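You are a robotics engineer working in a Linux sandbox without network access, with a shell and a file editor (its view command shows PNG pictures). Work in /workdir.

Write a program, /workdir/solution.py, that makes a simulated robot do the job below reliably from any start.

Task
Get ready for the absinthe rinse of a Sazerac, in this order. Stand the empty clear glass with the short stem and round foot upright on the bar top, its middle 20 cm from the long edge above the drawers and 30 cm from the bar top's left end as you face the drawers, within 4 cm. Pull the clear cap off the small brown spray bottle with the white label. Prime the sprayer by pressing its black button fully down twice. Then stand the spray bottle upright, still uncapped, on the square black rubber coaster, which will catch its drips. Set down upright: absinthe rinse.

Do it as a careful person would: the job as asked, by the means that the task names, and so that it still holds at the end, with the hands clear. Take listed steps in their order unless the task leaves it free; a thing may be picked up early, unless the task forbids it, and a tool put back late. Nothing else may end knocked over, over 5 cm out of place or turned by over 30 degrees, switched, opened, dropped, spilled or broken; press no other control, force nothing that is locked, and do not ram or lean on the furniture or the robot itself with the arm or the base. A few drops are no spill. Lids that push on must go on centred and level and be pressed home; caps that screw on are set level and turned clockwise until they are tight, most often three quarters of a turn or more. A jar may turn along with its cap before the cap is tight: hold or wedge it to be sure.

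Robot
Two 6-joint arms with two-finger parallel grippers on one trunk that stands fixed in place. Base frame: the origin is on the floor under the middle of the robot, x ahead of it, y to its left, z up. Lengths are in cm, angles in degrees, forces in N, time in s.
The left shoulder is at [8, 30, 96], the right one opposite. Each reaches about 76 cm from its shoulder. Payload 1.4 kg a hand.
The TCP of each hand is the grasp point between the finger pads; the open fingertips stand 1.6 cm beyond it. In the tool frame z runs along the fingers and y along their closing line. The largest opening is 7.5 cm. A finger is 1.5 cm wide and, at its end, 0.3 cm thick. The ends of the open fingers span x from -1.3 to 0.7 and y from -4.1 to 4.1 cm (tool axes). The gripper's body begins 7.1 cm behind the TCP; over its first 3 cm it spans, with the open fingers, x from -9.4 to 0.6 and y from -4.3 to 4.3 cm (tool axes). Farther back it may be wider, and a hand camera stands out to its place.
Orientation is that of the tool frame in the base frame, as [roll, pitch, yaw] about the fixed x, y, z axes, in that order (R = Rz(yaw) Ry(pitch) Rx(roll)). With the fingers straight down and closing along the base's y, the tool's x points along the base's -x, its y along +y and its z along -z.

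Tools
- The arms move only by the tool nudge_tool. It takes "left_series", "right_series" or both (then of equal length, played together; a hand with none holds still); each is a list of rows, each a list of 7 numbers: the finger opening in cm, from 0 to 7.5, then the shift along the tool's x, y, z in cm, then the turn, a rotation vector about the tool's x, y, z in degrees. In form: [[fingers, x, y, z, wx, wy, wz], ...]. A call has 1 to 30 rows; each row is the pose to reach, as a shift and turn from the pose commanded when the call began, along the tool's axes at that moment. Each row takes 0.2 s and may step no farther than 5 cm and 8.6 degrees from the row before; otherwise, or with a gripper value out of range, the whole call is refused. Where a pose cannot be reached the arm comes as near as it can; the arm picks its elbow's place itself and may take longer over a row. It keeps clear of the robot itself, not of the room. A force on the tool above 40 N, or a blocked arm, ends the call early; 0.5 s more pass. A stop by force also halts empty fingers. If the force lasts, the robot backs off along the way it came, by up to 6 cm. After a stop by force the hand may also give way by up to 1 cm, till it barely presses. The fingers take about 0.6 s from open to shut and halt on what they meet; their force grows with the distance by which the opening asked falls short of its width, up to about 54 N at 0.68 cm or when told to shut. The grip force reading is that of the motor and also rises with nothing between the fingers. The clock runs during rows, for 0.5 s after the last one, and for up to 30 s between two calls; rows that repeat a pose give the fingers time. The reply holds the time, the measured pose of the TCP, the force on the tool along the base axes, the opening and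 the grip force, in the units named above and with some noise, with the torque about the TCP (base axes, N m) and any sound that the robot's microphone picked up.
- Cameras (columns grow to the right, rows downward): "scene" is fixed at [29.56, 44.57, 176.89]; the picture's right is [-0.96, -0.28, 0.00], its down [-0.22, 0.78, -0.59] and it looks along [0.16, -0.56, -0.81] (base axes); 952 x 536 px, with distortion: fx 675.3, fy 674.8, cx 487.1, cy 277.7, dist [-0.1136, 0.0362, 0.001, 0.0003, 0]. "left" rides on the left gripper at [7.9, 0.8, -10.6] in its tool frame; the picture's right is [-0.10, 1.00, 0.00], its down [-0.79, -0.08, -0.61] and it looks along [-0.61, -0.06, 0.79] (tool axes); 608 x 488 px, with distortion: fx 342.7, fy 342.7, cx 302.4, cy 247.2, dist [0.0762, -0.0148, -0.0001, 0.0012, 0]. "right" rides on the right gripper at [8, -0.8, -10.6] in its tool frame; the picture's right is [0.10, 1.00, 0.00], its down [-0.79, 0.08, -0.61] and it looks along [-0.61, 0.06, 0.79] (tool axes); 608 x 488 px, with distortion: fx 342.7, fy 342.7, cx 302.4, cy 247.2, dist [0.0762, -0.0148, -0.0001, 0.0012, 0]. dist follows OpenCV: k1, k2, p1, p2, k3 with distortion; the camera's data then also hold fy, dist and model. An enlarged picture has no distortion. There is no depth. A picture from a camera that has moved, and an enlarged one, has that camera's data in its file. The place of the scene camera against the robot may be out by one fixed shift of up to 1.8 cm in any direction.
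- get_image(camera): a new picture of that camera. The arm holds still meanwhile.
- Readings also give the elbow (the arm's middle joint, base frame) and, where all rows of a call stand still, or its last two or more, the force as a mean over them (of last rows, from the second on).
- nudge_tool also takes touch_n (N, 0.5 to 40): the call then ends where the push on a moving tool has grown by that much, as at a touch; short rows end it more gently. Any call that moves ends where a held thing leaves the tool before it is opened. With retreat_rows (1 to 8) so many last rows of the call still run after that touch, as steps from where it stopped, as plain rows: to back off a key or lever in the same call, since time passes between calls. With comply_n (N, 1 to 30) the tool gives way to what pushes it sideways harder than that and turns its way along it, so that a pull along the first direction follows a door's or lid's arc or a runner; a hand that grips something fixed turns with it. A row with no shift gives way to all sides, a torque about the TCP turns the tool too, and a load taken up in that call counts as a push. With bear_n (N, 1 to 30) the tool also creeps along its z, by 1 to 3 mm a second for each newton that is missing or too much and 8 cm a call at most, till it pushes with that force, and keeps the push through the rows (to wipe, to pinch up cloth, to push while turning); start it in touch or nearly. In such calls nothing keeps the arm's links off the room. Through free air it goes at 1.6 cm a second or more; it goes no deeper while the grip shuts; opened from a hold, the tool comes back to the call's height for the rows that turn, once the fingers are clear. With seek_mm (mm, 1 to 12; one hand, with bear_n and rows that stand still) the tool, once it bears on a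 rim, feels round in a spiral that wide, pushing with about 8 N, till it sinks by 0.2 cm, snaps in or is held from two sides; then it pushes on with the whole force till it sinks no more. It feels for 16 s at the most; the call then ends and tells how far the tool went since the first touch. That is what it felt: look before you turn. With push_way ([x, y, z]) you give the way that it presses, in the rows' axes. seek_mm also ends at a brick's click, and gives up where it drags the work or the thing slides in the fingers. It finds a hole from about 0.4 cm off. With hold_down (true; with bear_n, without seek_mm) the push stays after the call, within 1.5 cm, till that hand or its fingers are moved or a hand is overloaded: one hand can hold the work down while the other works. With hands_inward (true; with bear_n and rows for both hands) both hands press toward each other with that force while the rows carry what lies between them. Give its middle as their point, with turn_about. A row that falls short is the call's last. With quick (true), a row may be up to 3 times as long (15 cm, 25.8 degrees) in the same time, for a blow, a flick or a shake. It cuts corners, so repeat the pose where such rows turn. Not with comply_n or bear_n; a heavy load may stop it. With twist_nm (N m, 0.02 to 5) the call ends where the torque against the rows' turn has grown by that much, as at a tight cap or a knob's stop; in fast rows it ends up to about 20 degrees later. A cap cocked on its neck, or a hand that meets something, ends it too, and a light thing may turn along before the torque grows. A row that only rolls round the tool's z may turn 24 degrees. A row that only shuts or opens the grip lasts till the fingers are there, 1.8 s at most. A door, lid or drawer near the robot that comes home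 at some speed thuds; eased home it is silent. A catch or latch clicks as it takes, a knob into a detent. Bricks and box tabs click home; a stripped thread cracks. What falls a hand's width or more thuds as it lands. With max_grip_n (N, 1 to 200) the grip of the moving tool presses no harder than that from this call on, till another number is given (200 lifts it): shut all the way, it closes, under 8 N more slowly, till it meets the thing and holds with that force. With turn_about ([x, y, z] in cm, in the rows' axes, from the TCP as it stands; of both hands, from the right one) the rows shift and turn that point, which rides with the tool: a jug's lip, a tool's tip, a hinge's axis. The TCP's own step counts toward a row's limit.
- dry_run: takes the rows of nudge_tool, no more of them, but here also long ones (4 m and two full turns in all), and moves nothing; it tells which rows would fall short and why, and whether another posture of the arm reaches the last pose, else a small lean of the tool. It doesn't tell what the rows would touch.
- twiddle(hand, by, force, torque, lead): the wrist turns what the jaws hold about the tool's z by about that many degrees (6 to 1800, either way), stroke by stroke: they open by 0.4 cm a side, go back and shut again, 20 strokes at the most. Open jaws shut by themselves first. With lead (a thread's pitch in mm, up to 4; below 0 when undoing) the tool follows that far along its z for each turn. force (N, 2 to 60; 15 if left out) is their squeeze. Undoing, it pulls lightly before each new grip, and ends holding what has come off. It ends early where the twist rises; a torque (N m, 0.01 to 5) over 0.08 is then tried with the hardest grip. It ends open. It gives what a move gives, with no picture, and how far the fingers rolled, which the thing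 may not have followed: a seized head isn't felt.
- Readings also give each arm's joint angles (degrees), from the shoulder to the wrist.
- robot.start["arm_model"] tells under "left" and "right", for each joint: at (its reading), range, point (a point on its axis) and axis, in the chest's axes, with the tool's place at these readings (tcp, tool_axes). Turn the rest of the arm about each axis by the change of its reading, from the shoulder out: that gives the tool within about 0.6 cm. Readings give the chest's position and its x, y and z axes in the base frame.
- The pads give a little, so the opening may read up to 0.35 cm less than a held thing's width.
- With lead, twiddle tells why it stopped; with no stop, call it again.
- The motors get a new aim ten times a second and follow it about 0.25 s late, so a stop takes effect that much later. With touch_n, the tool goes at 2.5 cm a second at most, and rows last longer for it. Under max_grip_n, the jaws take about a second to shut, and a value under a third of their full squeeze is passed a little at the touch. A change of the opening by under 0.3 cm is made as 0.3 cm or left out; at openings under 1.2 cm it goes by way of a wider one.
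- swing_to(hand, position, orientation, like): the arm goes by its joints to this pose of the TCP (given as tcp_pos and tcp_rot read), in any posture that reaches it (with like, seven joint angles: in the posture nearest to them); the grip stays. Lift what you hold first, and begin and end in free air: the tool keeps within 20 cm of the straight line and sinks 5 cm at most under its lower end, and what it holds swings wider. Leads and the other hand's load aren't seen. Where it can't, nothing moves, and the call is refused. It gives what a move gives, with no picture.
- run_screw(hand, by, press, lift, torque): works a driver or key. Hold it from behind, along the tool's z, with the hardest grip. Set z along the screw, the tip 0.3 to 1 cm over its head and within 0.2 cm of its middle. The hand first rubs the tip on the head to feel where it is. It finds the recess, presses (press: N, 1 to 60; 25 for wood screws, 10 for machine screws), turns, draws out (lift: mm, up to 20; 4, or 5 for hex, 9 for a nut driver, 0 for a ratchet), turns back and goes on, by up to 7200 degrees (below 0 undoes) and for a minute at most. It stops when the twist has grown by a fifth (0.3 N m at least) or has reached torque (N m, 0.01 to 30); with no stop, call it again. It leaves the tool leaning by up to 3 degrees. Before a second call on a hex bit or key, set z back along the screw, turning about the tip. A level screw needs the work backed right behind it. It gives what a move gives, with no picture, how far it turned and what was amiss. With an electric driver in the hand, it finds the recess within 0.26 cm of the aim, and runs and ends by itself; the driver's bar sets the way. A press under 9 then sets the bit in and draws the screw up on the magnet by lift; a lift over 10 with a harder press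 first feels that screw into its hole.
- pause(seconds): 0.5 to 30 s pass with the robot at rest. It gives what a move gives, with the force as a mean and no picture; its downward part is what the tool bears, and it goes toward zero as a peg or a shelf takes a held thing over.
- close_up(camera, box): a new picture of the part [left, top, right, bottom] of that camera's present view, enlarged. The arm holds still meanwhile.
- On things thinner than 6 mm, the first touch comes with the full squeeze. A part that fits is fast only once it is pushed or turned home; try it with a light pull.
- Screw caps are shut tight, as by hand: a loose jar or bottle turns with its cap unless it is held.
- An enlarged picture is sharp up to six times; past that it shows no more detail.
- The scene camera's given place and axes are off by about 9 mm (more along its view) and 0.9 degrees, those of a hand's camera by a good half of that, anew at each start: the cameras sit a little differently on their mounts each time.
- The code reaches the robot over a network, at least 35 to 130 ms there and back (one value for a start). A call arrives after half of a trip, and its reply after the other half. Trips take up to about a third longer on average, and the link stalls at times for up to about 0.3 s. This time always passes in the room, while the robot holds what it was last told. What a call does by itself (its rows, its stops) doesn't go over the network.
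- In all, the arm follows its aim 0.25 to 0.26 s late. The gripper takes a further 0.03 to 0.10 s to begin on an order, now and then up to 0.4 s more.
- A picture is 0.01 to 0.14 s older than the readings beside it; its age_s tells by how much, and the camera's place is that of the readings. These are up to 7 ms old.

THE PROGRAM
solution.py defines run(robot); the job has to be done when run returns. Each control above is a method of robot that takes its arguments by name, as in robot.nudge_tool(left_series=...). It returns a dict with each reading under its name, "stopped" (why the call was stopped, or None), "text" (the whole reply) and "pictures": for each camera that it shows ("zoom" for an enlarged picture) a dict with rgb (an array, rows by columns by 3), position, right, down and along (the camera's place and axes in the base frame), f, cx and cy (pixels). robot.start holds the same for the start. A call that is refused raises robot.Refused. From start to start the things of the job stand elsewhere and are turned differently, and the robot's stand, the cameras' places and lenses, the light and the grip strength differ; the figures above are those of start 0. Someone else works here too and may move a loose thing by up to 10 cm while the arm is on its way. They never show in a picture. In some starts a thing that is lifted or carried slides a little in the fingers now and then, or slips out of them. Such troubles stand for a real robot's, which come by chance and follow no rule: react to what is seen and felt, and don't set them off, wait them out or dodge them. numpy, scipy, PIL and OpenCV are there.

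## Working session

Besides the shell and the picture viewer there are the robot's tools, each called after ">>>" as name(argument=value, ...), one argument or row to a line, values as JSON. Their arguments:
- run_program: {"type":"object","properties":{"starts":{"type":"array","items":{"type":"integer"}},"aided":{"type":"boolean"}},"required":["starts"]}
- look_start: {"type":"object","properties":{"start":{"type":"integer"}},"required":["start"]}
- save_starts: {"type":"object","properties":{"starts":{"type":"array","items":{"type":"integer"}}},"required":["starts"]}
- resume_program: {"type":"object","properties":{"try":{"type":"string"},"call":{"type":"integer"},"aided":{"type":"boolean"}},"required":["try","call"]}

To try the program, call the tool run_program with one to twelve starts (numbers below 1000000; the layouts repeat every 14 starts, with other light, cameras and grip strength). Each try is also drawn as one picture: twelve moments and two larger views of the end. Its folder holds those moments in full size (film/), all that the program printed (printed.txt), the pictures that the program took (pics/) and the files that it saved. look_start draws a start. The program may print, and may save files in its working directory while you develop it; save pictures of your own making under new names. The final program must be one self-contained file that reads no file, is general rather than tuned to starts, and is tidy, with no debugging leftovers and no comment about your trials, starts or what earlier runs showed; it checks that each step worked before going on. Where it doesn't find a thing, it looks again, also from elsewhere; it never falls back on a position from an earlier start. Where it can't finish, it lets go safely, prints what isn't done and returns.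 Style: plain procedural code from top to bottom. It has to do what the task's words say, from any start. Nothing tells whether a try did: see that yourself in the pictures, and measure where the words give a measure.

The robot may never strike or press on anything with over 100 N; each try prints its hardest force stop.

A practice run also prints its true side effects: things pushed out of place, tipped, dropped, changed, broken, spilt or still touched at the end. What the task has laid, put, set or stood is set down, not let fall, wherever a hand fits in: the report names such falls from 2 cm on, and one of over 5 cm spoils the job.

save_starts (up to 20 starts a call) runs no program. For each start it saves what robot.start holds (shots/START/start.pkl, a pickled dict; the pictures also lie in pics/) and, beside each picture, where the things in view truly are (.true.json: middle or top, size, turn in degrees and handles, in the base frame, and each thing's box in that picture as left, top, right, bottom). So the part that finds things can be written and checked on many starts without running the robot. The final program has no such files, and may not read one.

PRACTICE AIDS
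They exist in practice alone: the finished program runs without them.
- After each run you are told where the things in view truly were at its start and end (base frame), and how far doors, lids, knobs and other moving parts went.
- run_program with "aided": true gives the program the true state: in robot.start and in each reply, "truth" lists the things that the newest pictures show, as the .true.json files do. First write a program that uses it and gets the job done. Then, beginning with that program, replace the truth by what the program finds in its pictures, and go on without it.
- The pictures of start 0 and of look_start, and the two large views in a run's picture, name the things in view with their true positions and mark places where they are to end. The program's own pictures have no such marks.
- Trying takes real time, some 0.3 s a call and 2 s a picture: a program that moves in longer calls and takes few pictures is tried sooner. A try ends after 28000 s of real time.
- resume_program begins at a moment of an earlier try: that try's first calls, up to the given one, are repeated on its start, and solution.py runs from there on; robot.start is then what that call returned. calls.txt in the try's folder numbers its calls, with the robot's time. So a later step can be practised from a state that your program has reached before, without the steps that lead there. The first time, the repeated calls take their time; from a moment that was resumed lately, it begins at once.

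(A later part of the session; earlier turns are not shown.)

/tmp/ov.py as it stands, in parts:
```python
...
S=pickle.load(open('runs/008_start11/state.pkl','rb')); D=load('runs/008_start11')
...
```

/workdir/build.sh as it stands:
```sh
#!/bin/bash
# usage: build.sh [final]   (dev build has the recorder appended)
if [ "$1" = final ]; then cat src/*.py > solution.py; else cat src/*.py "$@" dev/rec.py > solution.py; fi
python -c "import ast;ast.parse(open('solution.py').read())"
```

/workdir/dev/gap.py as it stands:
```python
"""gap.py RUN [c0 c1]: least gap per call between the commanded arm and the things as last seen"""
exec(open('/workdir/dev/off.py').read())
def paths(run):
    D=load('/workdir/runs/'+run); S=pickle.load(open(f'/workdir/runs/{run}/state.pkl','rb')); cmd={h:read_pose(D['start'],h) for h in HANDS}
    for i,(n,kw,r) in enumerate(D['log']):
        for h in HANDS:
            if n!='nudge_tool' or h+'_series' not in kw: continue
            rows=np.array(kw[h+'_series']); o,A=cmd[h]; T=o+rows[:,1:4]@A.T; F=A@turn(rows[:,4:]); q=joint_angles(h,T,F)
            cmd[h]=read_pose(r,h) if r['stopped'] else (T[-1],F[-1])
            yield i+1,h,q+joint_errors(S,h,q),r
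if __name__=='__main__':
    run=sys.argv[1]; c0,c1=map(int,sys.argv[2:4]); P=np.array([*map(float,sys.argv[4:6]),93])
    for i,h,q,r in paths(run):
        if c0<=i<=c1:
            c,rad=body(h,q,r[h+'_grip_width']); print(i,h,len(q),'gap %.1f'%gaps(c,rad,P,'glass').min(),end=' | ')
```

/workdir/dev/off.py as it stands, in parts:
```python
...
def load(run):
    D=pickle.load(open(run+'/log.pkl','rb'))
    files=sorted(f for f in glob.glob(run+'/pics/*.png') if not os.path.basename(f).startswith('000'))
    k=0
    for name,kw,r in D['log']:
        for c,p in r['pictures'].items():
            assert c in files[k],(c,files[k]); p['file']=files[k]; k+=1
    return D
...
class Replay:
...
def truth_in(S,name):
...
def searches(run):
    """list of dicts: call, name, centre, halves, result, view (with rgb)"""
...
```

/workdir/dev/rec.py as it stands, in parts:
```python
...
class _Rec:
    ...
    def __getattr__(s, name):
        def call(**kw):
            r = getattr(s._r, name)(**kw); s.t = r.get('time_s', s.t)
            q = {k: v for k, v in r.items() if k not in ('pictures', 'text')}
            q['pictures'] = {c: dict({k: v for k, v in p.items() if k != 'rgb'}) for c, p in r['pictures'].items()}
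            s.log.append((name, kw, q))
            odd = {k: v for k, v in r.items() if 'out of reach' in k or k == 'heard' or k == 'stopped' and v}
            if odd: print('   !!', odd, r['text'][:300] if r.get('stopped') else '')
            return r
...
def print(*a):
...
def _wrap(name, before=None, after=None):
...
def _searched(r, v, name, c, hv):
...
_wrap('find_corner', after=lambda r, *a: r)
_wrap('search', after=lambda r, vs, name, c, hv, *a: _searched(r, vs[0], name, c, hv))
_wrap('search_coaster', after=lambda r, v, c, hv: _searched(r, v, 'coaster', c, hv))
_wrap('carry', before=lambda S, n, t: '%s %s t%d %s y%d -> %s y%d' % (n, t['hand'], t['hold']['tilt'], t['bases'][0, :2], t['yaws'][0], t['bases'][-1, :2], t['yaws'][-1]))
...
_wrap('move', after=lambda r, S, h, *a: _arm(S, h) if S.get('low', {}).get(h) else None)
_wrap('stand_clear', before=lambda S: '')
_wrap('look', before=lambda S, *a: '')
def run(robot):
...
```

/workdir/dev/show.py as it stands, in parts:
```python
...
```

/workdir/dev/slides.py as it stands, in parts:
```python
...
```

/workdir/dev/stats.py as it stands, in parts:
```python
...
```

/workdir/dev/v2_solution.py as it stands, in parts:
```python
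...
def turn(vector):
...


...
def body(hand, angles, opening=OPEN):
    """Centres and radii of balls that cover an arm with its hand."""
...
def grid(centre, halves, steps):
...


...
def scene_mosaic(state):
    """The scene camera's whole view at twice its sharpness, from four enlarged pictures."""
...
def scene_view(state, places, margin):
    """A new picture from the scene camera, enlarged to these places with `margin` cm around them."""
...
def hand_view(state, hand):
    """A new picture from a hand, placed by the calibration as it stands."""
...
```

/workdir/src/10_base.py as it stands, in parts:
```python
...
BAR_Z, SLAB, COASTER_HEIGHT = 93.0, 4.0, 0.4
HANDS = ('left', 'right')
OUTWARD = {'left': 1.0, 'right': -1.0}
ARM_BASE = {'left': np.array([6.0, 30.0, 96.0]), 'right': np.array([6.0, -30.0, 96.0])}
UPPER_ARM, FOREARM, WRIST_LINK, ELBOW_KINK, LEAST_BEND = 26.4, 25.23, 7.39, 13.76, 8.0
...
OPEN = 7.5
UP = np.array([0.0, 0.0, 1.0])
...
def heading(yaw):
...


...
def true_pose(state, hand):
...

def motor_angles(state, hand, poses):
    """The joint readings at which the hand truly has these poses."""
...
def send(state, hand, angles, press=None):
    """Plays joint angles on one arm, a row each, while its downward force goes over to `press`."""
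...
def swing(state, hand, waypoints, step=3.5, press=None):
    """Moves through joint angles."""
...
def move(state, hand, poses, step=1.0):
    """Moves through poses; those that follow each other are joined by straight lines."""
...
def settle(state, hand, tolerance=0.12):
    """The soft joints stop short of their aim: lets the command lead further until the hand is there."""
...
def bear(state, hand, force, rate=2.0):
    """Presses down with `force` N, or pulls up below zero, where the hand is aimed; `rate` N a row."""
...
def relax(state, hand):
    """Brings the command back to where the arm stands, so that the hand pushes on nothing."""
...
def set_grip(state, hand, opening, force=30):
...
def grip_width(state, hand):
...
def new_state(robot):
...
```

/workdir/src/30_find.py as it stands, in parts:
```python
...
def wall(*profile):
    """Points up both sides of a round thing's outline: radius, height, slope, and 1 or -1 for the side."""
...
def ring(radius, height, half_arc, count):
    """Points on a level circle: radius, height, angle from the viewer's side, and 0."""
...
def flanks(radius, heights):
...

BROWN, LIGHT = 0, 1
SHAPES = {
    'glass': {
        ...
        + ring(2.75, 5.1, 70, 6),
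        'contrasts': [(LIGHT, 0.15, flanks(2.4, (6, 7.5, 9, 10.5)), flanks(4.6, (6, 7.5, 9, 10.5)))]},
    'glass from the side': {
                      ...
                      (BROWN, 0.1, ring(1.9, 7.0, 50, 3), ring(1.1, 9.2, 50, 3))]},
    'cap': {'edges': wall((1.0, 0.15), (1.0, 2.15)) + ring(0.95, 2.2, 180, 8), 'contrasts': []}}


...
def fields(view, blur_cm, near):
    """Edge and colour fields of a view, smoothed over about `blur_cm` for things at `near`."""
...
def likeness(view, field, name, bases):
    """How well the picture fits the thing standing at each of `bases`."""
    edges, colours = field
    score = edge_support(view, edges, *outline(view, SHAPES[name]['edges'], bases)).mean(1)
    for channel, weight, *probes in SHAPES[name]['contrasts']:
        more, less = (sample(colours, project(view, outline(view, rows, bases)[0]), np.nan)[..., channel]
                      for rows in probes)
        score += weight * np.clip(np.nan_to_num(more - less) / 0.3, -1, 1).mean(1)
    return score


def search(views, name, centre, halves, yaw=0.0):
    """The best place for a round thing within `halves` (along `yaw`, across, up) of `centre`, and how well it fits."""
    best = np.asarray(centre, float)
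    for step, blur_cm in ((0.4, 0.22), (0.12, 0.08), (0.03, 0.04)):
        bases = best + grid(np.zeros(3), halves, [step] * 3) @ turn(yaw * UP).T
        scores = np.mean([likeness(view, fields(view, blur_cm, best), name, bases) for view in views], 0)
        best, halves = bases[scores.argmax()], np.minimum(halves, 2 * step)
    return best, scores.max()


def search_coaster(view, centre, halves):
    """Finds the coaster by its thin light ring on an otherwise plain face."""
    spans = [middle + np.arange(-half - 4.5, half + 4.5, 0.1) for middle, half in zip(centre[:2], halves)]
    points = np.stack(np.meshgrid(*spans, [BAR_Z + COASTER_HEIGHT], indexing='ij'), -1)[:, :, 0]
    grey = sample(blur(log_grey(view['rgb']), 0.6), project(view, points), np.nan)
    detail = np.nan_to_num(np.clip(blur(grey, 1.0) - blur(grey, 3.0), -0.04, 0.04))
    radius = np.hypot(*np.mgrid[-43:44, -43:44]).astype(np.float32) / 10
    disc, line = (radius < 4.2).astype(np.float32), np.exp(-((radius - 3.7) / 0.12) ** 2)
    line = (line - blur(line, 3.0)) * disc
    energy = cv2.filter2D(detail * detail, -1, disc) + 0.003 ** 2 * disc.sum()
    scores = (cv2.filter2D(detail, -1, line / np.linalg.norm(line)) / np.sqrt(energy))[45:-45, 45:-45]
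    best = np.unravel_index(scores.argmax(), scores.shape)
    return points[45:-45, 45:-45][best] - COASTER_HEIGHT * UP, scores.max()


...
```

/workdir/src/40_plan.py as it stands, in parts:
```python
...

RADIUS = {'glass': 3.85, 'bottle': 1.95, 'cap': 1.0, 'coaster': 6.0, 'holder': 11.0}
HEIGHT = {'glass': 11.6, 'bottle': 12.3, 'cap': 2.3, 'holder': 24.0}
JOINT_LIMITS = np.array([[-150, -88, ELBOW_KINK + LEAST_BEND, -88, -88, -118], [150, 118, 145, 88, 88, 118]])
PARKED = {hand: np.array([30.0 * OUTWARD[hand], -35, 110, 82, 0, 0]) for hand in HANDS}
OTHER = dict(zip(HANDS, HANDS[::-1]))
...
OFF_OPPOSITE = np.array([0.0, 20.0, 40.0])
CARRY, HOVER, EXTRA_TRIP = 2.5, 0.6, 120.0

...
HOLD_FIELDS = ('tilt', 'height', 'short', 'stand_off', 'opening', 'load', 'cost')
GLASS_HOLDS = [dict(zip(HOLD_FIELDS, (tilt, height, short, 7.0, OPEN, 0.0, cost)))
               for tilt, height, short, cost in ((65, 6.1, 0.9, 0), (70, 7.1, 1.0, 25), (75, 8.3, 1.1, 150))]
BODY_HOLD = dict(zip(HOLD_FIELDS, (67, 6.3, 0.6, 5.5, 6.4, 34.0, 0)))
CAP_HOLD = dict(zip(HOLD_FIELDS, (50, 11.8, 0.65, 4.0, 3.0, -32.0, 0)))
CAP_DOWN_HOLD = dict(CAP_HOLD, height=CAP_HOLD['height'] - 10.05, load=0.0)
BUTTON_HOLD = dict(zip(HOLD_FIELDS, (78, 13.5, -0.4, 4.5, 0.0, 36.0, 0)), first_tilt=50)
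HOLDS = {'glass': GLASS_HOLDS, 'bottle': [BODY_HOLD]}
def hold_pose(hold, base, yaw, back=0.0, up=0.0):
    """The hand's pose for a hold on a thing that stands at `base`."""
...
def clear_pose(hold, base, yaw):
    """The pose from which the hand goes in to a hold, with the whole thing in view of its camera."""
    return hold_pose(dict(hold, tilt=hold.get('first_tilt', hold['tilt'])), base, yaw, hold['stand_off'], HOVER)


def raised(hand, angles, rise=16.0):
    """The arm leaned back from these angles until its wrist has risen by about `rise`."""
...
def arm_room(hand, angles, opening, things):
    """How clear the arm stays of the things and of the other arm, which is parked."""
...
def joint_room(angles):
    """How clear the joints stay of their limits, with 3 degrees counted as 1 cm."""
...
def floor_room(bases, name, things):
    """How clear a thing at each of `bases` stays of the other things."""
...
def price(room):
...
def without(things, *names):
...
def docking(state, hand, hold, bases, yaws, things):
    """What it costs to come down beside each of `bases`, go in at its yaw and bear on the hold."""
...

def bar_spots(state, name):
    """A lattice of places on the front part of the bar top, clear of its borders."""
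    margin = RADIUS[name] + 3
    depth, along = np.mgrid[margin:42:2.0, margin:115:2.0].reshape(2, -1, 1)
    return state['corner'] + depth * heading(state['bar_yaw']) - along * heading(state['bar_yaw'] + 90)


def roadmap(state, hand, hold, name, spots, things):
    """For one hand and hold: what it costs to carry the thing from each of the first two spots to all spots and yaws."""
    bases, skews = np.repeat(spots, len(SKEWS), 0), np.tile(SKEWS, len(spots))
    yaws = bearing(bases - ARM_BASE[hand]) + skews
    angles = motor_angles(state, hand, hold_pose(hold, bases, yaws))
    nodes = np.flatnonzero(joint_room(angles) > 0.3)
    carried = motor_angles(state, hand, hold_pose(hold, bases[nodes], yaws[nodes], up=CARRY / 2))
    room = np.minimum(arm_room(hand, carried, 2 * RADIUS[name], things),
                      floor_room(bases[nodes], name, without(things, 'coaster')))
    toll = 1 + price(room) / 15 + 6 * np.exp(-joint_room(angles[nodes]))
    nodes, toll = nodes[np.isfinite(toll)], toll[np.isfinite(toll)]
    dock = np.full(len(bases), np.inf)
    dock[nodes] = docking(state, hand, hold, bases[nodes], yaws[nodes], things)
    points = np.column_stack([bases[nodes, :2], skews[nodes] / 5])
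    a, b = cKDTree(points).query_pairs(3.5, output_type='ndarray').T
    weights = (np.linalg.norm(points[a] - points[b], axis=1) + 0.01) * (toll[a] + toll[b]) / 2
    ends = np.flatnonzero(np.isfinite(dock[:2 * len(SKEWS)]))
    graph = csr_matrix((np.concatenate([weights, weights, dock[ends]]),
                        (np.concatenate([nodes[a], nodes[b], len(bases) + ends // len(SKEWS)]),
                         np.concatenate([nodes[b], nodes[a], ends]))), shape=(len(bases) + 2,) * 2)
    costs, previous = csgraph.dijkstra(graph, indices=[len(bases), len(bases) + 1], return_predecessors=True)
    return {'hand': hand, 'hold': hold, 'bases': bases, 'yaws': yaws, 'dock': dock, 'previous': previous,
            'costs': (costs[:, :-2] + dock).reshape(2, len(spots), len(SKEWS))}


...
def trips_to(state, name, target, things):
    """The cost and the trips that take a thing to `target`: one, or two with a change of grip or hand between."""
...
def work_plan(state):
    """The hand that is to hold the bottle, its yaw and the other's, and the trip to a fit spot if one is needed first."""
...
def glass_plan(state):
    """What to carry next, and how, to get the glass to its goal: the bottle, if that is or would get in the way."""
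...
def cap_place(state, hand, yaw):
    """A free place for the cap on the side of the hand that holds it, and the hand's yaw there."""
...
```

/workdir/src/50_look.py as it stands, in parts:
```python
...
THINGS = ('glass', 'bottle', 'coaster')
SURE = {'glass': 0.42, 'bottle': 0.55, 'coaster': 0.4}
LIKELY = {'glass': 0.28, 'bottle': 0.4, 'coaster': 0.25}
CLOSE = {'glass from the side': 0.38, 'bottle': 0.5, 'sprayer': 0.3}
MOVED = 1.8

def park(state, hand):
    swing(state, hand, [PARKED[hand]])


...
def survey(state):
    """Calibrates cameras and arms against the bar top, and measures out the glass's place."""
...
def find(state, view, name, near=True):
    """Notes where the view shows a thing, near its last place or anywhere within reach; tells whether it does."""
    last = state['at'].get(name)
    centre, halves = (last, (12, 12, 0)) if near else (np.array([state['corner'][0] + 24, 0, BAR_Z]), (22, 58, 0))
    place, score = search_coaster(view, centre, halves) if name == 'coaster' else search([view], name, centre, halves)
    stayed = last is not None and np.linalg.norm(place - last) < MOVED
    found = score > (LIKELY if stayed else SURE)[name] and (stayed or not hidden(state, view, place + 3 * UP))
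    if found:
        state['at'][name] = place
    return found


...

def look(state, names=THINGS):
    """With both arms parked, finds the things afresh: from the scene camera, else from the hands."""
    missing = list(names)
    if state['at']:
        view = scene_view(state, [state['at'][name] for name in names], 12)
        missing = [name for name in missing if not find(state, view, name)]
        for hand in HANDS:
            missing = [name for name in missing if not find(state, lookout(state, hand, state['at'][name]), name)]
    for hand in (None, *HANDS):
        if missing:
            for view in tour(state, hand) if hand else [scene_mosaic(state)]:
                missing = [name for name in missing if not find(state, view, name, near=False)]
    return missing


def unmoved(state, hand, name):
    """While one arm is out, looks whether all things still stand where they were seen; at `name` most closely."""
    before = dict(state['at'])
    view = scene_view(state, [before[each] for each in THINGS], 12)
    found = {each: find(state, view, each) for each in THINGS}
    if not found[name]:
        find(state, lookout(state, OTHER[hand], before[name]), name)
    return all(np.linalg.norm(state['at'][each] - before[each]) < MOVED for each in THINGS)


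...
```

View /workdir/pics/a.png

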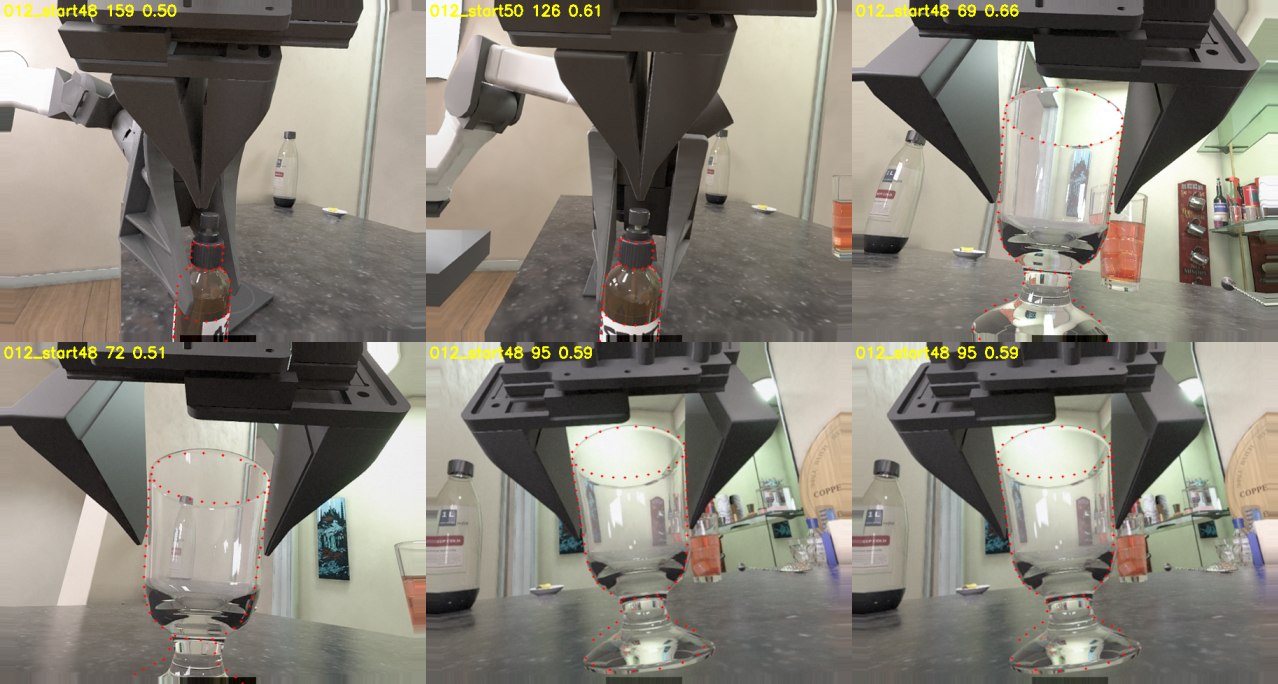

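```bash
cd /workdir
python - <<'E'
def sub(p,a,b):
    s=open(p).read(); assert s.count(a)==1,(p,a,s.count(a)); open(p,'w').write(s.replace(a,b))
p='src/30_find.py'
sub(p,"""        'contrasts': [(LIGHT, 0.15, flanks(2.4, (6, 7.5, 9, 10.5)), flanks(4.6, (6, 7.5, 9, 10.5)))]},""",
"""        'contrasts': [(LIGHT, 0.15, flanks(2.4, (6, 7.5, 9, 10.5)), flanks(4.6, (6, 7.5, 9, 10.5))),
                      (BROWN, 0.25, flanks(5.5, (3, 5, 7)), flanks(1.5, (3, 5, 7)))]},""")
sub(p,"""},
    'cap': {'edges': wall((1.0, 0.15), (1.0, 2.15)) + ring(0.95, 2.2, 180, 8), 'contrasts': []}}""","}}")
sub(p,'''def search_coaster(view, centre, halves):
    """Finds the coaster by its thin light ring on an otherwise plain face."""''','''def search_coaster(view, centre, halves, things):
    """Finds the coaster by its thin light ring on an otherwise plain face, where `things` do not hide it."""''')
sub(p,"""    radius = np.hypot(*np.mgrid""","""    rays = (view['place'] - points) / (view['place'][2] - BAR_Z)
    for name in things.keys() & HEIGHT.keys():
        for height in np.arange(0, HEIGHT[name], 2.0):
            detail[np.linalg.norm((points + height * rays - things[name])[..., :2], axis=2) < RADIUS[name] + 0.5] = 0
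    radius = np.hypot(*np.mgrid""")
p='src/40_plan.py'
s=open(p).read()
line1=[l for l in s.split('\n') if l.startswith('RADIUS =')][0]; line2=[l for l in s.split('\n') if l.startswith('HEIGHT =')][0]
sub(p,line1+'\n'+line2+'\n','')
sub('src/10_base.py',"HANDS = ('left', 'right')\n",line1+'\n'+line2+"\nHANDS = ('left', 'right')\n")
sub(p,"((65, 6.1, 0.9, 0), (70, 7.1, 1.0, 25), (75, 8.3, 1.1, 150))","((65, 6.1, 0.55, 0), (70, 7.1, 0.7, 25), (75, 8.3, 1.0, 150))")
sub(p,"(67, 6.3, 0.6, 5.5, 6.4, 34.0, 0)","(67, 6.3, 0.4, 5.5, 6.4, 34.0, 0)")
sub(p,"BUTTON_HOLD = dict(zip(HOLD_FIELDS, (78, 13.5, -0.4, 4.5, 0.0, 36.0, 0)), first_tilt=50)",
      "BUTTON_HOLD = dict(zip(HOLD_FIELDS, (78, 13.9, -0.4, 6.0, 0.0, 36.0, 0)), at_first={'tilt': 50, 'height': 11.5})")
sub(p,"dict(hold, tilt=hold.get('first_tilt', hold['tilt']))","dict(hold, **hold.get('at_first', {}))")
sub(p,'''def bar_spots(''','''def carrying_room(state, hand, hold, name, bases, yaws, things):
    """How clear the arm and what it carries stay of the other things, over each of `bases`."""
    angles = motor_angles(state, hand, hold_pose(hold, bases, yaws, up=CARRY / 2))
    return np.minimum(arm_room(hand, angles, 2 * RADIUS[name], things), floor_room(bases, name, without(things, 'coaster')))


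def bar_spots(''')
sub(p,"""    carried = motor_angles(state, hand, hold_pose(hold, bases[nodes], yaws[nodes], up=CARRY / 2))
    room = np.minimum(arm_room(hand, carried, 2 * RADIUS[name], things),
                      floor_room(bases[nodes], name, without(things, 'coaster')))
    toll = 1 + price(room) / 15 + 6 * np.exp(-joint_room(angles[nodes]))
""","""    toll = (1 + price(carrying_room(state, hand, hold, name, bases[nodes], yaws[nodes], things)) / 15
            + 6 * np.exp(-joint_room(angles[nodes])) + 2 * (floor_room(bases[nodes], name, things) < 0))
""")
p='src/50_look.py'
sub(p,"""    place, score = search_coaster(view, centre, halves) if name == 'coaster' else search([view], name, centre, halves)
""","""    if name == 'coaster':
        place, score = search_coaster(view, centre, halves, state['at'])
    else:
        place, score = search(view, name, centre, halves)
""")
s=open(p).read(); a=s.index('def unmoved('); s=s[:a]+'''def unmoved(state, names):
    """While an arm is out, looks whether these things still stand where they were, as far as they are in sight."""
    before = dict(state['at'])
    view = scene_view(state, [before[name] for name in names], 12)
    for name in names:
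        find(state, view, name)
    return all(np.linalg.norm(state['at'][name] - before[name]) < MOVED for name in names)


def sight(state, hand, shape, expected, halves):
    """Where the foot of a thing close before the hand is, as that hand reckons; None if it is not there."""
    base, score = search(hand_view(state, hand), shape, expected, halves, true_pose(state, hand)[3])
    return base if score > CLOSE[shape] and np.linalg.norm(base - expected) < 3 else None
'''
s=s.replace("'bottle': 0.5, 'sprayer'","'bottle': 0.45, 'sprayer'")
s=s.replace('''def park(state, hand):
    swing(state, hand, [PARKED[hand]])''','''def park(state, hand):
    if not np.allclose(state['aim'][hand], PARKED[hand], atol=0.1):
        swing(state, hand, [PARKED[hand]])''')
s=s.replace("""    return missing
""","""    if missing:
        raise RuntimeError(f'the {missing[0]} is nowhere to be seen as it should stand')
""").replace("def look(state, names=THINGS):","def look(state):").replace("missing = list(names)","missing = THINGS").replace("for name in names], 12)\n        missing","for name in THINGS], 12)\n        missing")
open(p,'w').write(s)
p='src/30_find.py'
sub(p,"def search(views, name,","def search(view, name,")
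sub(p,"np.mean([likeness(view, fields(view, blur_cm, best), name, bases) for view in views], 0)","likeness(view, fields(view, blur_cm, best), name, bases)")
p='dev/rec.py'
sub(p,"lambda r, vs, name, c, hv, *a: _searched(r, vs[0], name, c, hv)","lambda r, v, name, c, hv, *a: _searched(r, v, name, c, hv)")
sub(p,"lambda r, v, c, hv: _searched","lambda r, v, c, hv, th: _searched")
sub(p,"_wrap('stand_clear', before=lambda S: '')\n","_wrap('foot_height', after=lambda r, *a: '%.2f' % r)\n")
sub(p,"r['text'][:300] if r.get('stopped') else ''","''")
E
cat > src/60_job.py <<'E'


# ---------------------------------------------------------------- handling things

WEIGHT = {'glass': 2.0, 'bottle': 1.0}
GRIP_WIDTHS = {'glass': (6.0, 7.35), 'bottle': (3.3, 4.2), 'cap': (1.5, 2.1)}
SIDE_SHAPE = {'glass': 'glass from the side', 'bottle': 'bottle'}


def holds(state, hand, name):
    least, most = GRIP_WIDTHS[name]
    return least < grip_width(state, hand) < most


def must_sight(state, hand, shape, expected, halves):
    base = sight(state, hand, shape, expected, halves)
    if base is None:
        raise InterruptedError(f'the {hand} hand does not see the {shape} where it should be')
    return base


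def come_down(state, hand, name, hold, yaw):
    """Comes down beside a standing thing in stages, and looks at each whether anything has been moved."""
    base = state['at'][name]
    set_grip(state, hand, hold['opening'])
    for rise, step in ((16.0, 3.5), (7.5, 1.5)):
        pose = clear_pose(hold, base, yaw)
        swing(state, hand, [raised(hand, motor_angles(state, hand, pose), rise)], step)
        state['low'][hand] = {'hold': hold, 'exit': None, 'carries': None}
        if not unmoved(state, THINGS):
            raise InterruptedError('something has been moved')
    sight(state, hand, SIDE_SHAPE[name], base, (5, 6, 1.2))
    swing(state, hand, [motor_angles(state, hand, pose)], 1.5)
    return must_sight(state, hand, SIDE_SHAPE[name], base, (5, 6, 1.2))


def come_opposite(state, hand, hold, yaw):
    """Comes down beside the top of the bottle that the other hand holds."""
    set_grip(state, hand, hold['opening'])
    clear = motor_angles(state, hand, clear_pose(hold, state['at']['bottle'], yaw))
    state['low'][hand] = {'hold': hold, 'exit': None, 'carries': None}
    swing(state, hand, [raised(hand, clear)])
    swing(state, hand, [clear], 1.5)
    return must_sight(state, hand, 'bottle', state['at']['bottle'], (1.6, 1.6, 1.2))


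def go_in(state, hand, base, yaw, shape, halves=(0.8, 0.8, 0.8)):
    """Goes in to the hold, with a last look on the way; returns where the hand sees the thing's foot."""
    low = state['low'][hand]
    for back in (low['hold']['stand_off'] / 2.5, 0.0):
        low['exit'] = clear_pose(low['hold'], base, yaw)
        move(state, hand, [true_pose(state, hand), hold_pose(low['hold'], base, yaw, back)], 0.8)
        settle(state, hand)
        if back:
            base = must_sight(state, hand, shape, base, halves)
    return base


def back_out(state, hand):
    """Backs a hand away from the thing that it was at, raises it and parks it."""
    low = state['low'][hand]
    if low:
        if low['exit'] is not None:
            move(state, hand, [true_pose(state, hand), low['exit']], 0.8)
            low['exit'] = None
        lowest = body(hand, state['aim'][hand])[0][:18, 2].min()
        swing(state, hand, [raised(hand, state['aim'][hand], max(BAR_Z + 19 - lowest, 0))], 2.0)
        state['low'][hand] = None
    park(state, hand)


def take(state, hand, name, hold, yaw, force):
    """Grips a standing thing; returns where the hand sees its foot."""
    base = go_in(state, hand, come_down(state, hand, name, hold, yaw), yaw, SIDE_SHAPE[name])
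    set_grip(state, hand, 0, force)
    if not holds(state, hand, name):
        raise InterruptedError(f'the {name} is not between the fingers')
    return base


def held_foot(state, hand):
    """Where the foot of the carried thing is if it has not slid in the fingers."""
    hold, here = state['low'][hand]['hold'], true_pose(state, hand)
    return here[:3] + hold['short'] * heading(here[3]) - hold['height'] * UP


def foot_height(state, hand):
    """How high the carried thing hangs over the bar top; by sight, since it may have slid."""
    low, foot = state['low'][hand], held_foot(state, hand)
    seen = sight(state, hand, SIDE_SHAPE[low['carries']], foot, (1.6, 0.8, 2.0)) if low['carries'] != 'cap' else None
    return (foot if seen is None else seen)[2] - low['floor']


def set_down(state, hand):
    """Lowers the carried thing until it stands, and lets go of it."""
    here = true_pose(state, hand)
    move(state, hand, [here, here - [0, 0, max(foot_height(state, hand) - 0.3, 0), 0, 0]], 0.5)
    bear(state, hand, 2.5, 0.7)
    let_go(state, hand)


def let_go(state, hand):
    """Opens the hand with no push left in the arm; its way out is then straight back, as far as there is room."""
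    low = state['low'][hand]
    relax(state, hand)
    set_grip(state, hand, max(low['hold']['opening'], min(grip_width(state, hand) + 1.5, OPEN)))
    if low['carries']:
        here = true_pose(state, hand)
        backs = np.linspace(low['hold']['stand_off'], 0, 5)[:, None]
        poses = here + np.hstack([HOVER * UP - backs * heading(here[3]), 0 * backs, 0 * backs])
        angles = motor_angles(state, hand, poses)
        room = arm_room(hand, angles, grip_width(state, hand), without(state['at'], low['carries']))
        state['at'][low['carries']] = np.append(held_foot(state, hand)[:2], BAR_Z)
        low.update(exit=poses[np.minimum(np.minimum(room, joint_room(angles) + 0.3), 0.3).argmax()], carries=None)


def carry(state, name, route):
    """Picks a thing up, carries it over the bar top along the route, leg by leg, and sets it down."""
    hand, hold, yaws = route['hand'], route['hold'], route['yaws']
    base = take(state, hand, name, hold, yaws[0], 30)
    bases = np.vstack([np.append(base[:2], BAR_Z), route['bases'][1:]])
    poses = hold_pose(hold, bases, yaws, up=base[2] - BAR_Z + CARRY)
    for _ in range(2):
        poses[1:-1] = (poses[:-2] + 2 * poses[1:-1] + poses[2:]) / 4
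    state['low'][hand].update(carries=name, floor=base[2])
    bear(state, hand, -WEIGHT[name], 1.0)
    move(state, hand, [true_pose(state, hand), poses[0]], 0.6)
    along = np.append(0, np.cumsum(np.linalg.norm(np.diff(bases, axis=0), axis=1)))
    others = [other for other in THINGS if other != name]
    for leg in np.array_split(np.arange(len(poses)), int(along[-1] / LEG) + 1):
        if not holds(state, hand, name):
            raise InterruptedError(f'the {name} has slid out of its hold')
        if not unmoved(state, others):
            things = without(state['at'], name)
            if (carrying_room(state, hand, hold, name, bases[leg[0]:], yaws[leg[0]:], things).min() < 0.7
                    or np.isinf(docking(state, hand, hold, bases[-1:], yaws[-1:], things)[0])):
                raise InterruptedError('something has been moved into the way')
        poses[:, 2] += np.clip(CARRY - 1 - foot_height(state, hand), 0, 1)
        move(state, hand, poses[leg], 1.2)
    settle(state, hand, 0.3)
    set_down(state, hand)
    back_out(state, hand)


def pull_cap(state, holder, yaw):
    """While the holder bears the bottle down on the bar top, the other hand pulls the cap off and stands it aside."""
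    hand = OTHER[holder]
    place, place_yaw = cap_place(state, hand, yaw)
    base = go_in(state, hand, come_opposite(state, hand, CAP_HOLD, yaw), yaw, 'bottle')
    set_grip(state, hand, 0, 30)
    if not holds(state, hand, 'cap'):
        raise InterruptedError('the cap is not between the fingers')
    height = true_pose(state, hand)[2]
    for force in range(4, int(-CAP_HOLD['load']) + 1, 2):
        bear(state, holder, force + 3)
        bear(state, hand, -force)
        if true_pose(state, hand)[2] - height > 2.2 + 0.08 * force:
            break
    else:
        raise InterruptedError('the cap does not come off')
    state['low'][hand]['exit'] = None
    free = motor_angles(state, hand, hold_pose(CAP_HOLD, base, yaw, 3, 3.5))
    send(state, hand, np.linspace(state['aim'][hand], free, force // 2 + 3)[1:], 0.0)
    state['uncapped'] = holds(state, hand, 'cap') or 'pop' in state['heard']
    bear(state, holder, 5)
    if not holds(state, hand, 'cap'):
        raise InterruptedError('the fingers lost the cap')
    above = motor_angles(state, hand, hold_pose(CAP_DOWN_HOLD, place, place_yaw, up=base[2] - BAR_Z + 1.5))
    state['low'][hand].update(hold=CAP_DOWN_HOLD, carries='cap', floor=base[2])
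    swing(state, hand, [raised(hand, above, 12), above], 2.0)
    settle(state, hand, 0.3)
    set_down(state, hand)
    back_out(state, hand)


def prime(state, hand, yaw):
    """Presses the button with the flat underside of the shut fingers, harder until it clicks and then home."""
    go_in(state, hand, come_opposite(state, hand, BUTTON_HOLD, yaw), yaw, 'sprayer', (0, 0.8, 0.8))
    while state['presses'] < 2:
        clicks = state['heard'].count('click')
        for force in range(2, int(BUTTON_HOLD['load']) + 1, 2):
            bear(state, hand, force)
            if state['heard'].count('click') > clicks:
                state['presses'] += 1
                bear(state, hand, min(1.35 * force + 4, BUTTON_HOLD['load']), 1.5)
                hand_view(state, hand)
                break
        bear(state, hand, 0)
        settle(state, hand, 0.25)
        if state['heard'].count('click') == clicks:
            raise InterruptedError('the button did not click')
    back_out(state, hand)


def stand_clear(state):
    """Sets down what is carried, lets go and parks both hands; the one that holds the bottle for the other goes last."""
    for hand in sorted(HANDS, key=lambda each: bool(state['low'][each]) and state['low'][each]['hold'] is BODY_HOLD):
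        low = state['low'][hand]
        if low and low['carries'] and holds(state, hand, low['carries']):
            set_down(state, hand)
        elif low and (low['carries'] or low['exit'] is not None):
            let_go(state, hand)
        back_out(state, hand)


# ---------------------------------------------------------------- the job

STEPS = ('stand the glass in its place', 'pull the cap off', 'press the button twice', 'stand the bottle on the coaster')


def to_do(state):
    """The steps that are not done yet, in their order."""
    at = state['at']
    if not at.keys() >= set(THINGS):
        return STEPS
    done = (np.linalg.norm(at['glass'] - state['goal']) < 1.8, state['uncapped'], state['presses'] >= 2,
            np.linalg.norm(at['bottle'] - at['coaster']) < 1.6)
    return [step for step, is_done in zip(STEPS, done) if not is_done]


def do_step(state, step):
    if step == STEPS[0]:
        carry(state, *glass_plan(state))
    elif step == STEPS[-1]:
        trips = trips_to(state, 'bottle', state['at']['coaster'], without(state['at'], 'bottle'))[1]
        if not trips:
            raise RuntimeError('the bottle cannot be carried to the coaster')
        carry(state, 'bottle', trips[0])
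    else:
        holder, yaw, other_yaw, route = work_plan(state)
        if route:
            carry(state, 'bottle', route)
            return
        take(state, holder, 'bottle', BODY_HOLD, yaw, 45)
        bear(state, holder, 6)
        if not state['uncapped']:
            pull_cap(state, holder, other_yaw)
        prime(state, OTHER[holder], other_yaw)
        stand_clear(state)


def run(robot):
    state = new_state(robot)
    state.update(low=dict.fromkeys(HANDS), uncapped=False)
    for rounds_left in range(16, -3, -1):
        try:
            stand_clear(state)
            if 'goal' not in state:
                survey(state)
            look(state)
            if not to_do(state) or rounds_left <= 0:
                break
            do_step(state, to_do(state)[0])
        except (InterruptedError, robot.Refused) as trouble:
            print(f'Beginning the step anew: {trouble}.')
        except RuntimeError as trouble:
            print(f'Giving up: {trouble}.')
            break
    print('Not done: ' + '; '.join(to_do(state)) + '.' if to_do(state) else 'Done.')
E
sed -i 's/^CARRY, HOVER, EXTRA_TRIP = 2.5, 0.6, 120.0/CARRY, LEG, HOVER, EXTRA_TRIP = 2.5, 12.0, 0.6, 120.0/' src/40_plan.py; ./build.sh
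cat > dev/t22.py <<'E'
exec(open('/workdir/dev/off.py').read())
# whole-area search on the first mosaic of each run: true score and best other; coaster under the bottle at the end
for run in sys.argv[1:]:
    run=os.path.basename(run); D=load('/workdir/runs/'+run); S=pickle.load(open(f'/workdir/runs/{run}/state.pkl','rb'))
    rb=Replay('/workdir/runs/'+run); rb.i=[i for i,l in enumerate(D['log']) if l[0]=='close_up'][4]; S.update(robot=rb,heard='')
    v=scene_mosaic(S); T=truth_in(S,run); c=np.array([S['corner'][0]+24,0,93]); out=[]
    B=grid(c,(26,58,0),(.4,.4,.4)); sc=likeness(v,fields(v,.22,c),'glass',B); far=np.linalg.norm(B-T['glass'],axis=1)>6
    a=search(v,'glass',B[~far][sc[~far].argmax()],(.4,.4,0)); b=search(v,'glass',B[far][sc[far].argmax()],(.4,.4,0))
    L=searches(run); s=[s for s in L if s['name']=='coaster'][-1]
    r=search_coaster(s['view'],s['centre'],s['halves'],S['at'])
    print(run,'coarse %.2f/%.2f fine %.2f/%.2f'%(sc[~far].max(),sc[far].max(),a[1],b[1]),(b[0]-S['corner'])[:2].round(),'coaster %.2f -> %.2f'%(s['result'][1],r[1]),(r[0]-s['result'][0])[:2])
E
python dev/t22.py runs/011_start4[2-7] runs/012_start*
```

```text
011_start42 coarse 0.51/0.33 fine 0.64/0.25 [ 12. -64.] coaster 0.28 -> 0.51 [0. 0.]
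011_start43 coarse 0.56/0.29 fine 0.55/0.20 [ 36. -71.] coaster 0.29 -> 0.54 [0. 0.]
011_start44 coarse 0.52/0.37 fine 0.49/0.30 [ 24. -62.] coaster 0.28 -> 0.53 [0. 0.]
011_start45 coarse 0.55/0.45 fine 0.47/0.39 [ 20. -59.] coaster 0.29 -> 0.53 [0. 0.]
011_start46 coarse 0.56/0.27 fine 0.51/0.25 [  4. -71.] coaster 0.31 -> 0.59 [0. 0.]
011_start47 coarse 0.66/0.42 fine 0.58/0.38 [ 51. -93.] coaster 0.34 -> 0.61 [0. 0.]
012_start48 coarse 0.59/0.46 fine 0.53/0.42 [16.  5.] coaster 0.38 -> 0.65 [0. 0.]
012_start49 coarse 0.52/0.52 fine 0.50/0.43 [35.  3.] coaster 0.32 -> 0.53 [0. 0.]
012_start50 coarse 0.57/0.34 fine 0.47/0.34 [ -2. -29.] coaster 0.31 -> 0.57 [0. 0.]
012_start51 coarse 0.57/0.28 fine 0.45/0.22 [  -0. -116.] coaster 0.26 -> 0.49 [-0.1  0. ]
012_start52 coarse 0.55/0.31 fine 0.53/0.26 [42. -4.] coaster 0.30 -> 0.52 [0. 0.]
012_start53 coarse 0.52/0.64 fine 0.63/0.51 [35.  2.] coaster 0.31 -> 0.57 [0. 0.]
012_start54 coarse 0.58/0.53 fine 0.56/0.42 [43. 16.] coaster 0.32 -> 0.61 [0. 0.]
012_start55 coarse 0.51/0.33 fine 0.61/0.26 [ -3. -98.] coaster 0.30 -> 0.52 [0. 0.]
```

```bash
cd /workdir && python - <<'E'
def sub(p,a,b):
    s=open(p).read(); assert s.count(a)==1,(p,a,s.count(a)); open(p,'w').write(s.replace(a,b))
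p='src/30_find.py'
sub(p,"""        'contrasts': [(LIGHT, 0.15, flanks(2.4, (6, 7.5, 9, 10.5)), flanks(4.6, (6, 7.5, 9, 10.5))),
                      (BROWN, 0.25, flanks(5.5, (3, 5, 7)), flanks(1.5, (3, 5, 7)))]},""",
"""        'contrasts': [(LIGHT, 0.15, flanks(2.4, (6, 7.5, 9, 10.5)), flanks(4.6, (6, 7.5, 9, 10.5))),
                      (BROWN, -0.3, flanks(1.5, (3, 5, 7)), flanks(5.5, (3, 5, 7)))]},""")
sub(p,"score += weight * np.clip(np.nan_to_num(more - less) / 0.3, -1, 1).mean(1)","""contrast = np.clip(np.nan_to_num(more - less) / 0.3, -1, 1).mean(1)
        score += weight * (contrast if weight > 0 else np.maximum(contrast, 0))""")
sub(p,"BROWN, LIGHT = 0, 1\n","""# A shape: points on its edges, and contrasts as (channel, weight, points with more of it, points with less).
# A contrast with a weight below zero speaks against the thing: the empty glass holds no drink.
BROWN, LIGHT = 0, 1
""")
p='src/50_look.py'
sub(p,"""    centre, halves = (last, (12, 12, 0)) if near else (np.array([state['corner'][0] + 24, 0, BAR_Z]), (22, 58, 0))
""","""    middle = state['corner'] + 25 * heading(state['bar_yaw']) - 55 * heading(state['bar_yaw'] + 90)
    centre, halves = (last, (12, 12, 0)) if near else (middle, (22, 52, 0))
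""")
sub(p,"search(view, name, centre, halves)","search(view, name, centre, halves, state['bar_yaw'])")
s=open('dev/t22.py').read()
s=s.replace("c=np.array([S['corner'][0]+24,0,93])","c=S['corner']+25*heading(S['bar_yaw'])-55*heading(S['bar_yaw']+90)").replace("B=grid(c,(26,58,0),(.4,.4,.4))","B=c+grid(np.zeros(3),(28,56,0),(.4,.4,.4))@turn(S['bar_yaw']*UP).T")
s=s[:s.index("    L=searches")]+"    print(run,'coarse %.2f/%.2f fine %.2f/%.2f'%(sc[~far].max(),sc[far].max(),a[1],b[1]),(b[0]-S['corner'])[:2].round())\n"
open('dev/t22.py','w').write(s)
E
./build.sh; python dev/t22.py runs/011_start4[2-7] runs/012_start*
```

```text
011_start42 coarse 0.54/0.31 fine 0.64/0.22 [ 12. -64.]
011_start43 coarse 0.58/0.30 fine 0.55/0.18 [ 36. -71.]
011_start44 coarse 0.61/0.33 fine 0.49/0.31 [ 25. -62.]
011_start45 coarse 0.54/0.45 fine 0.46/0.37 [ 20. -59.]
011_start46 coarse 0.58/0.25 fine 0.51/0.21 [  4. -70.]
011_start47 coarse 0.64/0.35 fine 0.58/0.28 [ 51. -93.]
012_start48 coarse 0.57/0.35 fine 0.52/0.34 [51. -7.]
012_start49 coarse 0.52/0.35 fine 0.49/0.34 [ 51. -10.]
012_start50 coarse 0.60/0.35 fine 0.46/0.25 [ -3. -44.]
012_start51 coarse 0.55/0.23 fine 0.44/0.18 [ 28. -68.]
012_start52 coarse 0.58/0.30 fine 0.52/0.21 [  1. -68.]
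012_start53 coarse 0.59/0.43 fine 0.63/0.32 [33. -0.]
012_start54 coarse 0.56/0.35 fine 0.56/0.31 [52. -9.]
012_start55 coarse 0.57/0.30 fine 0.61/0.22 [ -2. -39.]
```

```bash
cd /workdir && sed -i "s/^SURE = {'glass': 0.42/SURE = {'glass': 0.4/" src/50_look.py && ./build.sh && python dev/tplan.py 2 6 11 6:1 6:2 6:4 2:2 11:2 | cut -c1-260
```

```text
2 True 6s g l t75 (74,5)y-20->(52,32)y41 | b l t67 (62,22)y51->(39,11)y19 | hold l y-90 d0 gap 0.3 | cap (44,-8) y29 | b r t67 (39,11)y51->(51,4)y26 
6 True 7s b l t67 (58,4)y-26->(52,-20)y-47 | g r t70 (74,-6)y9->(68,6)y30 | g l t65 (68,6)y-21->(67,16)y-12 | hold l y-77 d40 gap -0.1 | cap (61,-36) y-5 | b l t67 (52,-20)y-47->(58,-8)y-36 
11 True 7s b r t67 (59,-1)y29->(42,16)y51 | g r t65 (76,-24)y4->(57,6)y35 | hold r y101 d0 gap 0.3 | cap (53,28) y-1 | b r t67 (42,16)y51->(65,-15)y13 
6:1 True 6s b l t67 (58,4)y-26->(52,-19)y-46 | g r t70 (74,-6)y9->(68,3)y28 | g l t65 (68,3)y-23->(67,16)y-12 | hold l y-76 d40 gap 0.3 | cap (61,-34) y-3 | b l t67 (52,-19)y-46->(54,-6)y-36 
6:2 True 6s b l t67 (58,2)y-28->(51,-20)y-48 | g r t70 (73,-8)y8->(68,3)y28 | g l t65 (68,3)y-23->(67,14)y-14 | hold l y-78 d40 gap -0.5 | cap (60,-35) y-5 | b l t67 (51,-20)y-48->(57,-10)y-38 
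6:4 False 2s the glass cannot be carried to its place {'glass': array([75., -1.]), 'bottle': array([59.,  8.]), 'coaster': array([59., -5.])}
2:2 True 6s g l t75 (74,2)y-22->(53,30)y39 | b l t67 (62,20)y50->(43,13)y25 | hold r y109 d0 gap 0.4 | cap (42,26) y33 | b r t67 (43,13)y49->(51,2)y35 
11:2 True 7s b r t67 (58,-3)y27->(42,14)y50 | g r t65 (75,-26)y2->(57,5)y34 | hold r y100 d0 gap 0.4 | cap (53,27) y-3 | b r t67 (42,14)y50->(64,-17)y12 
```

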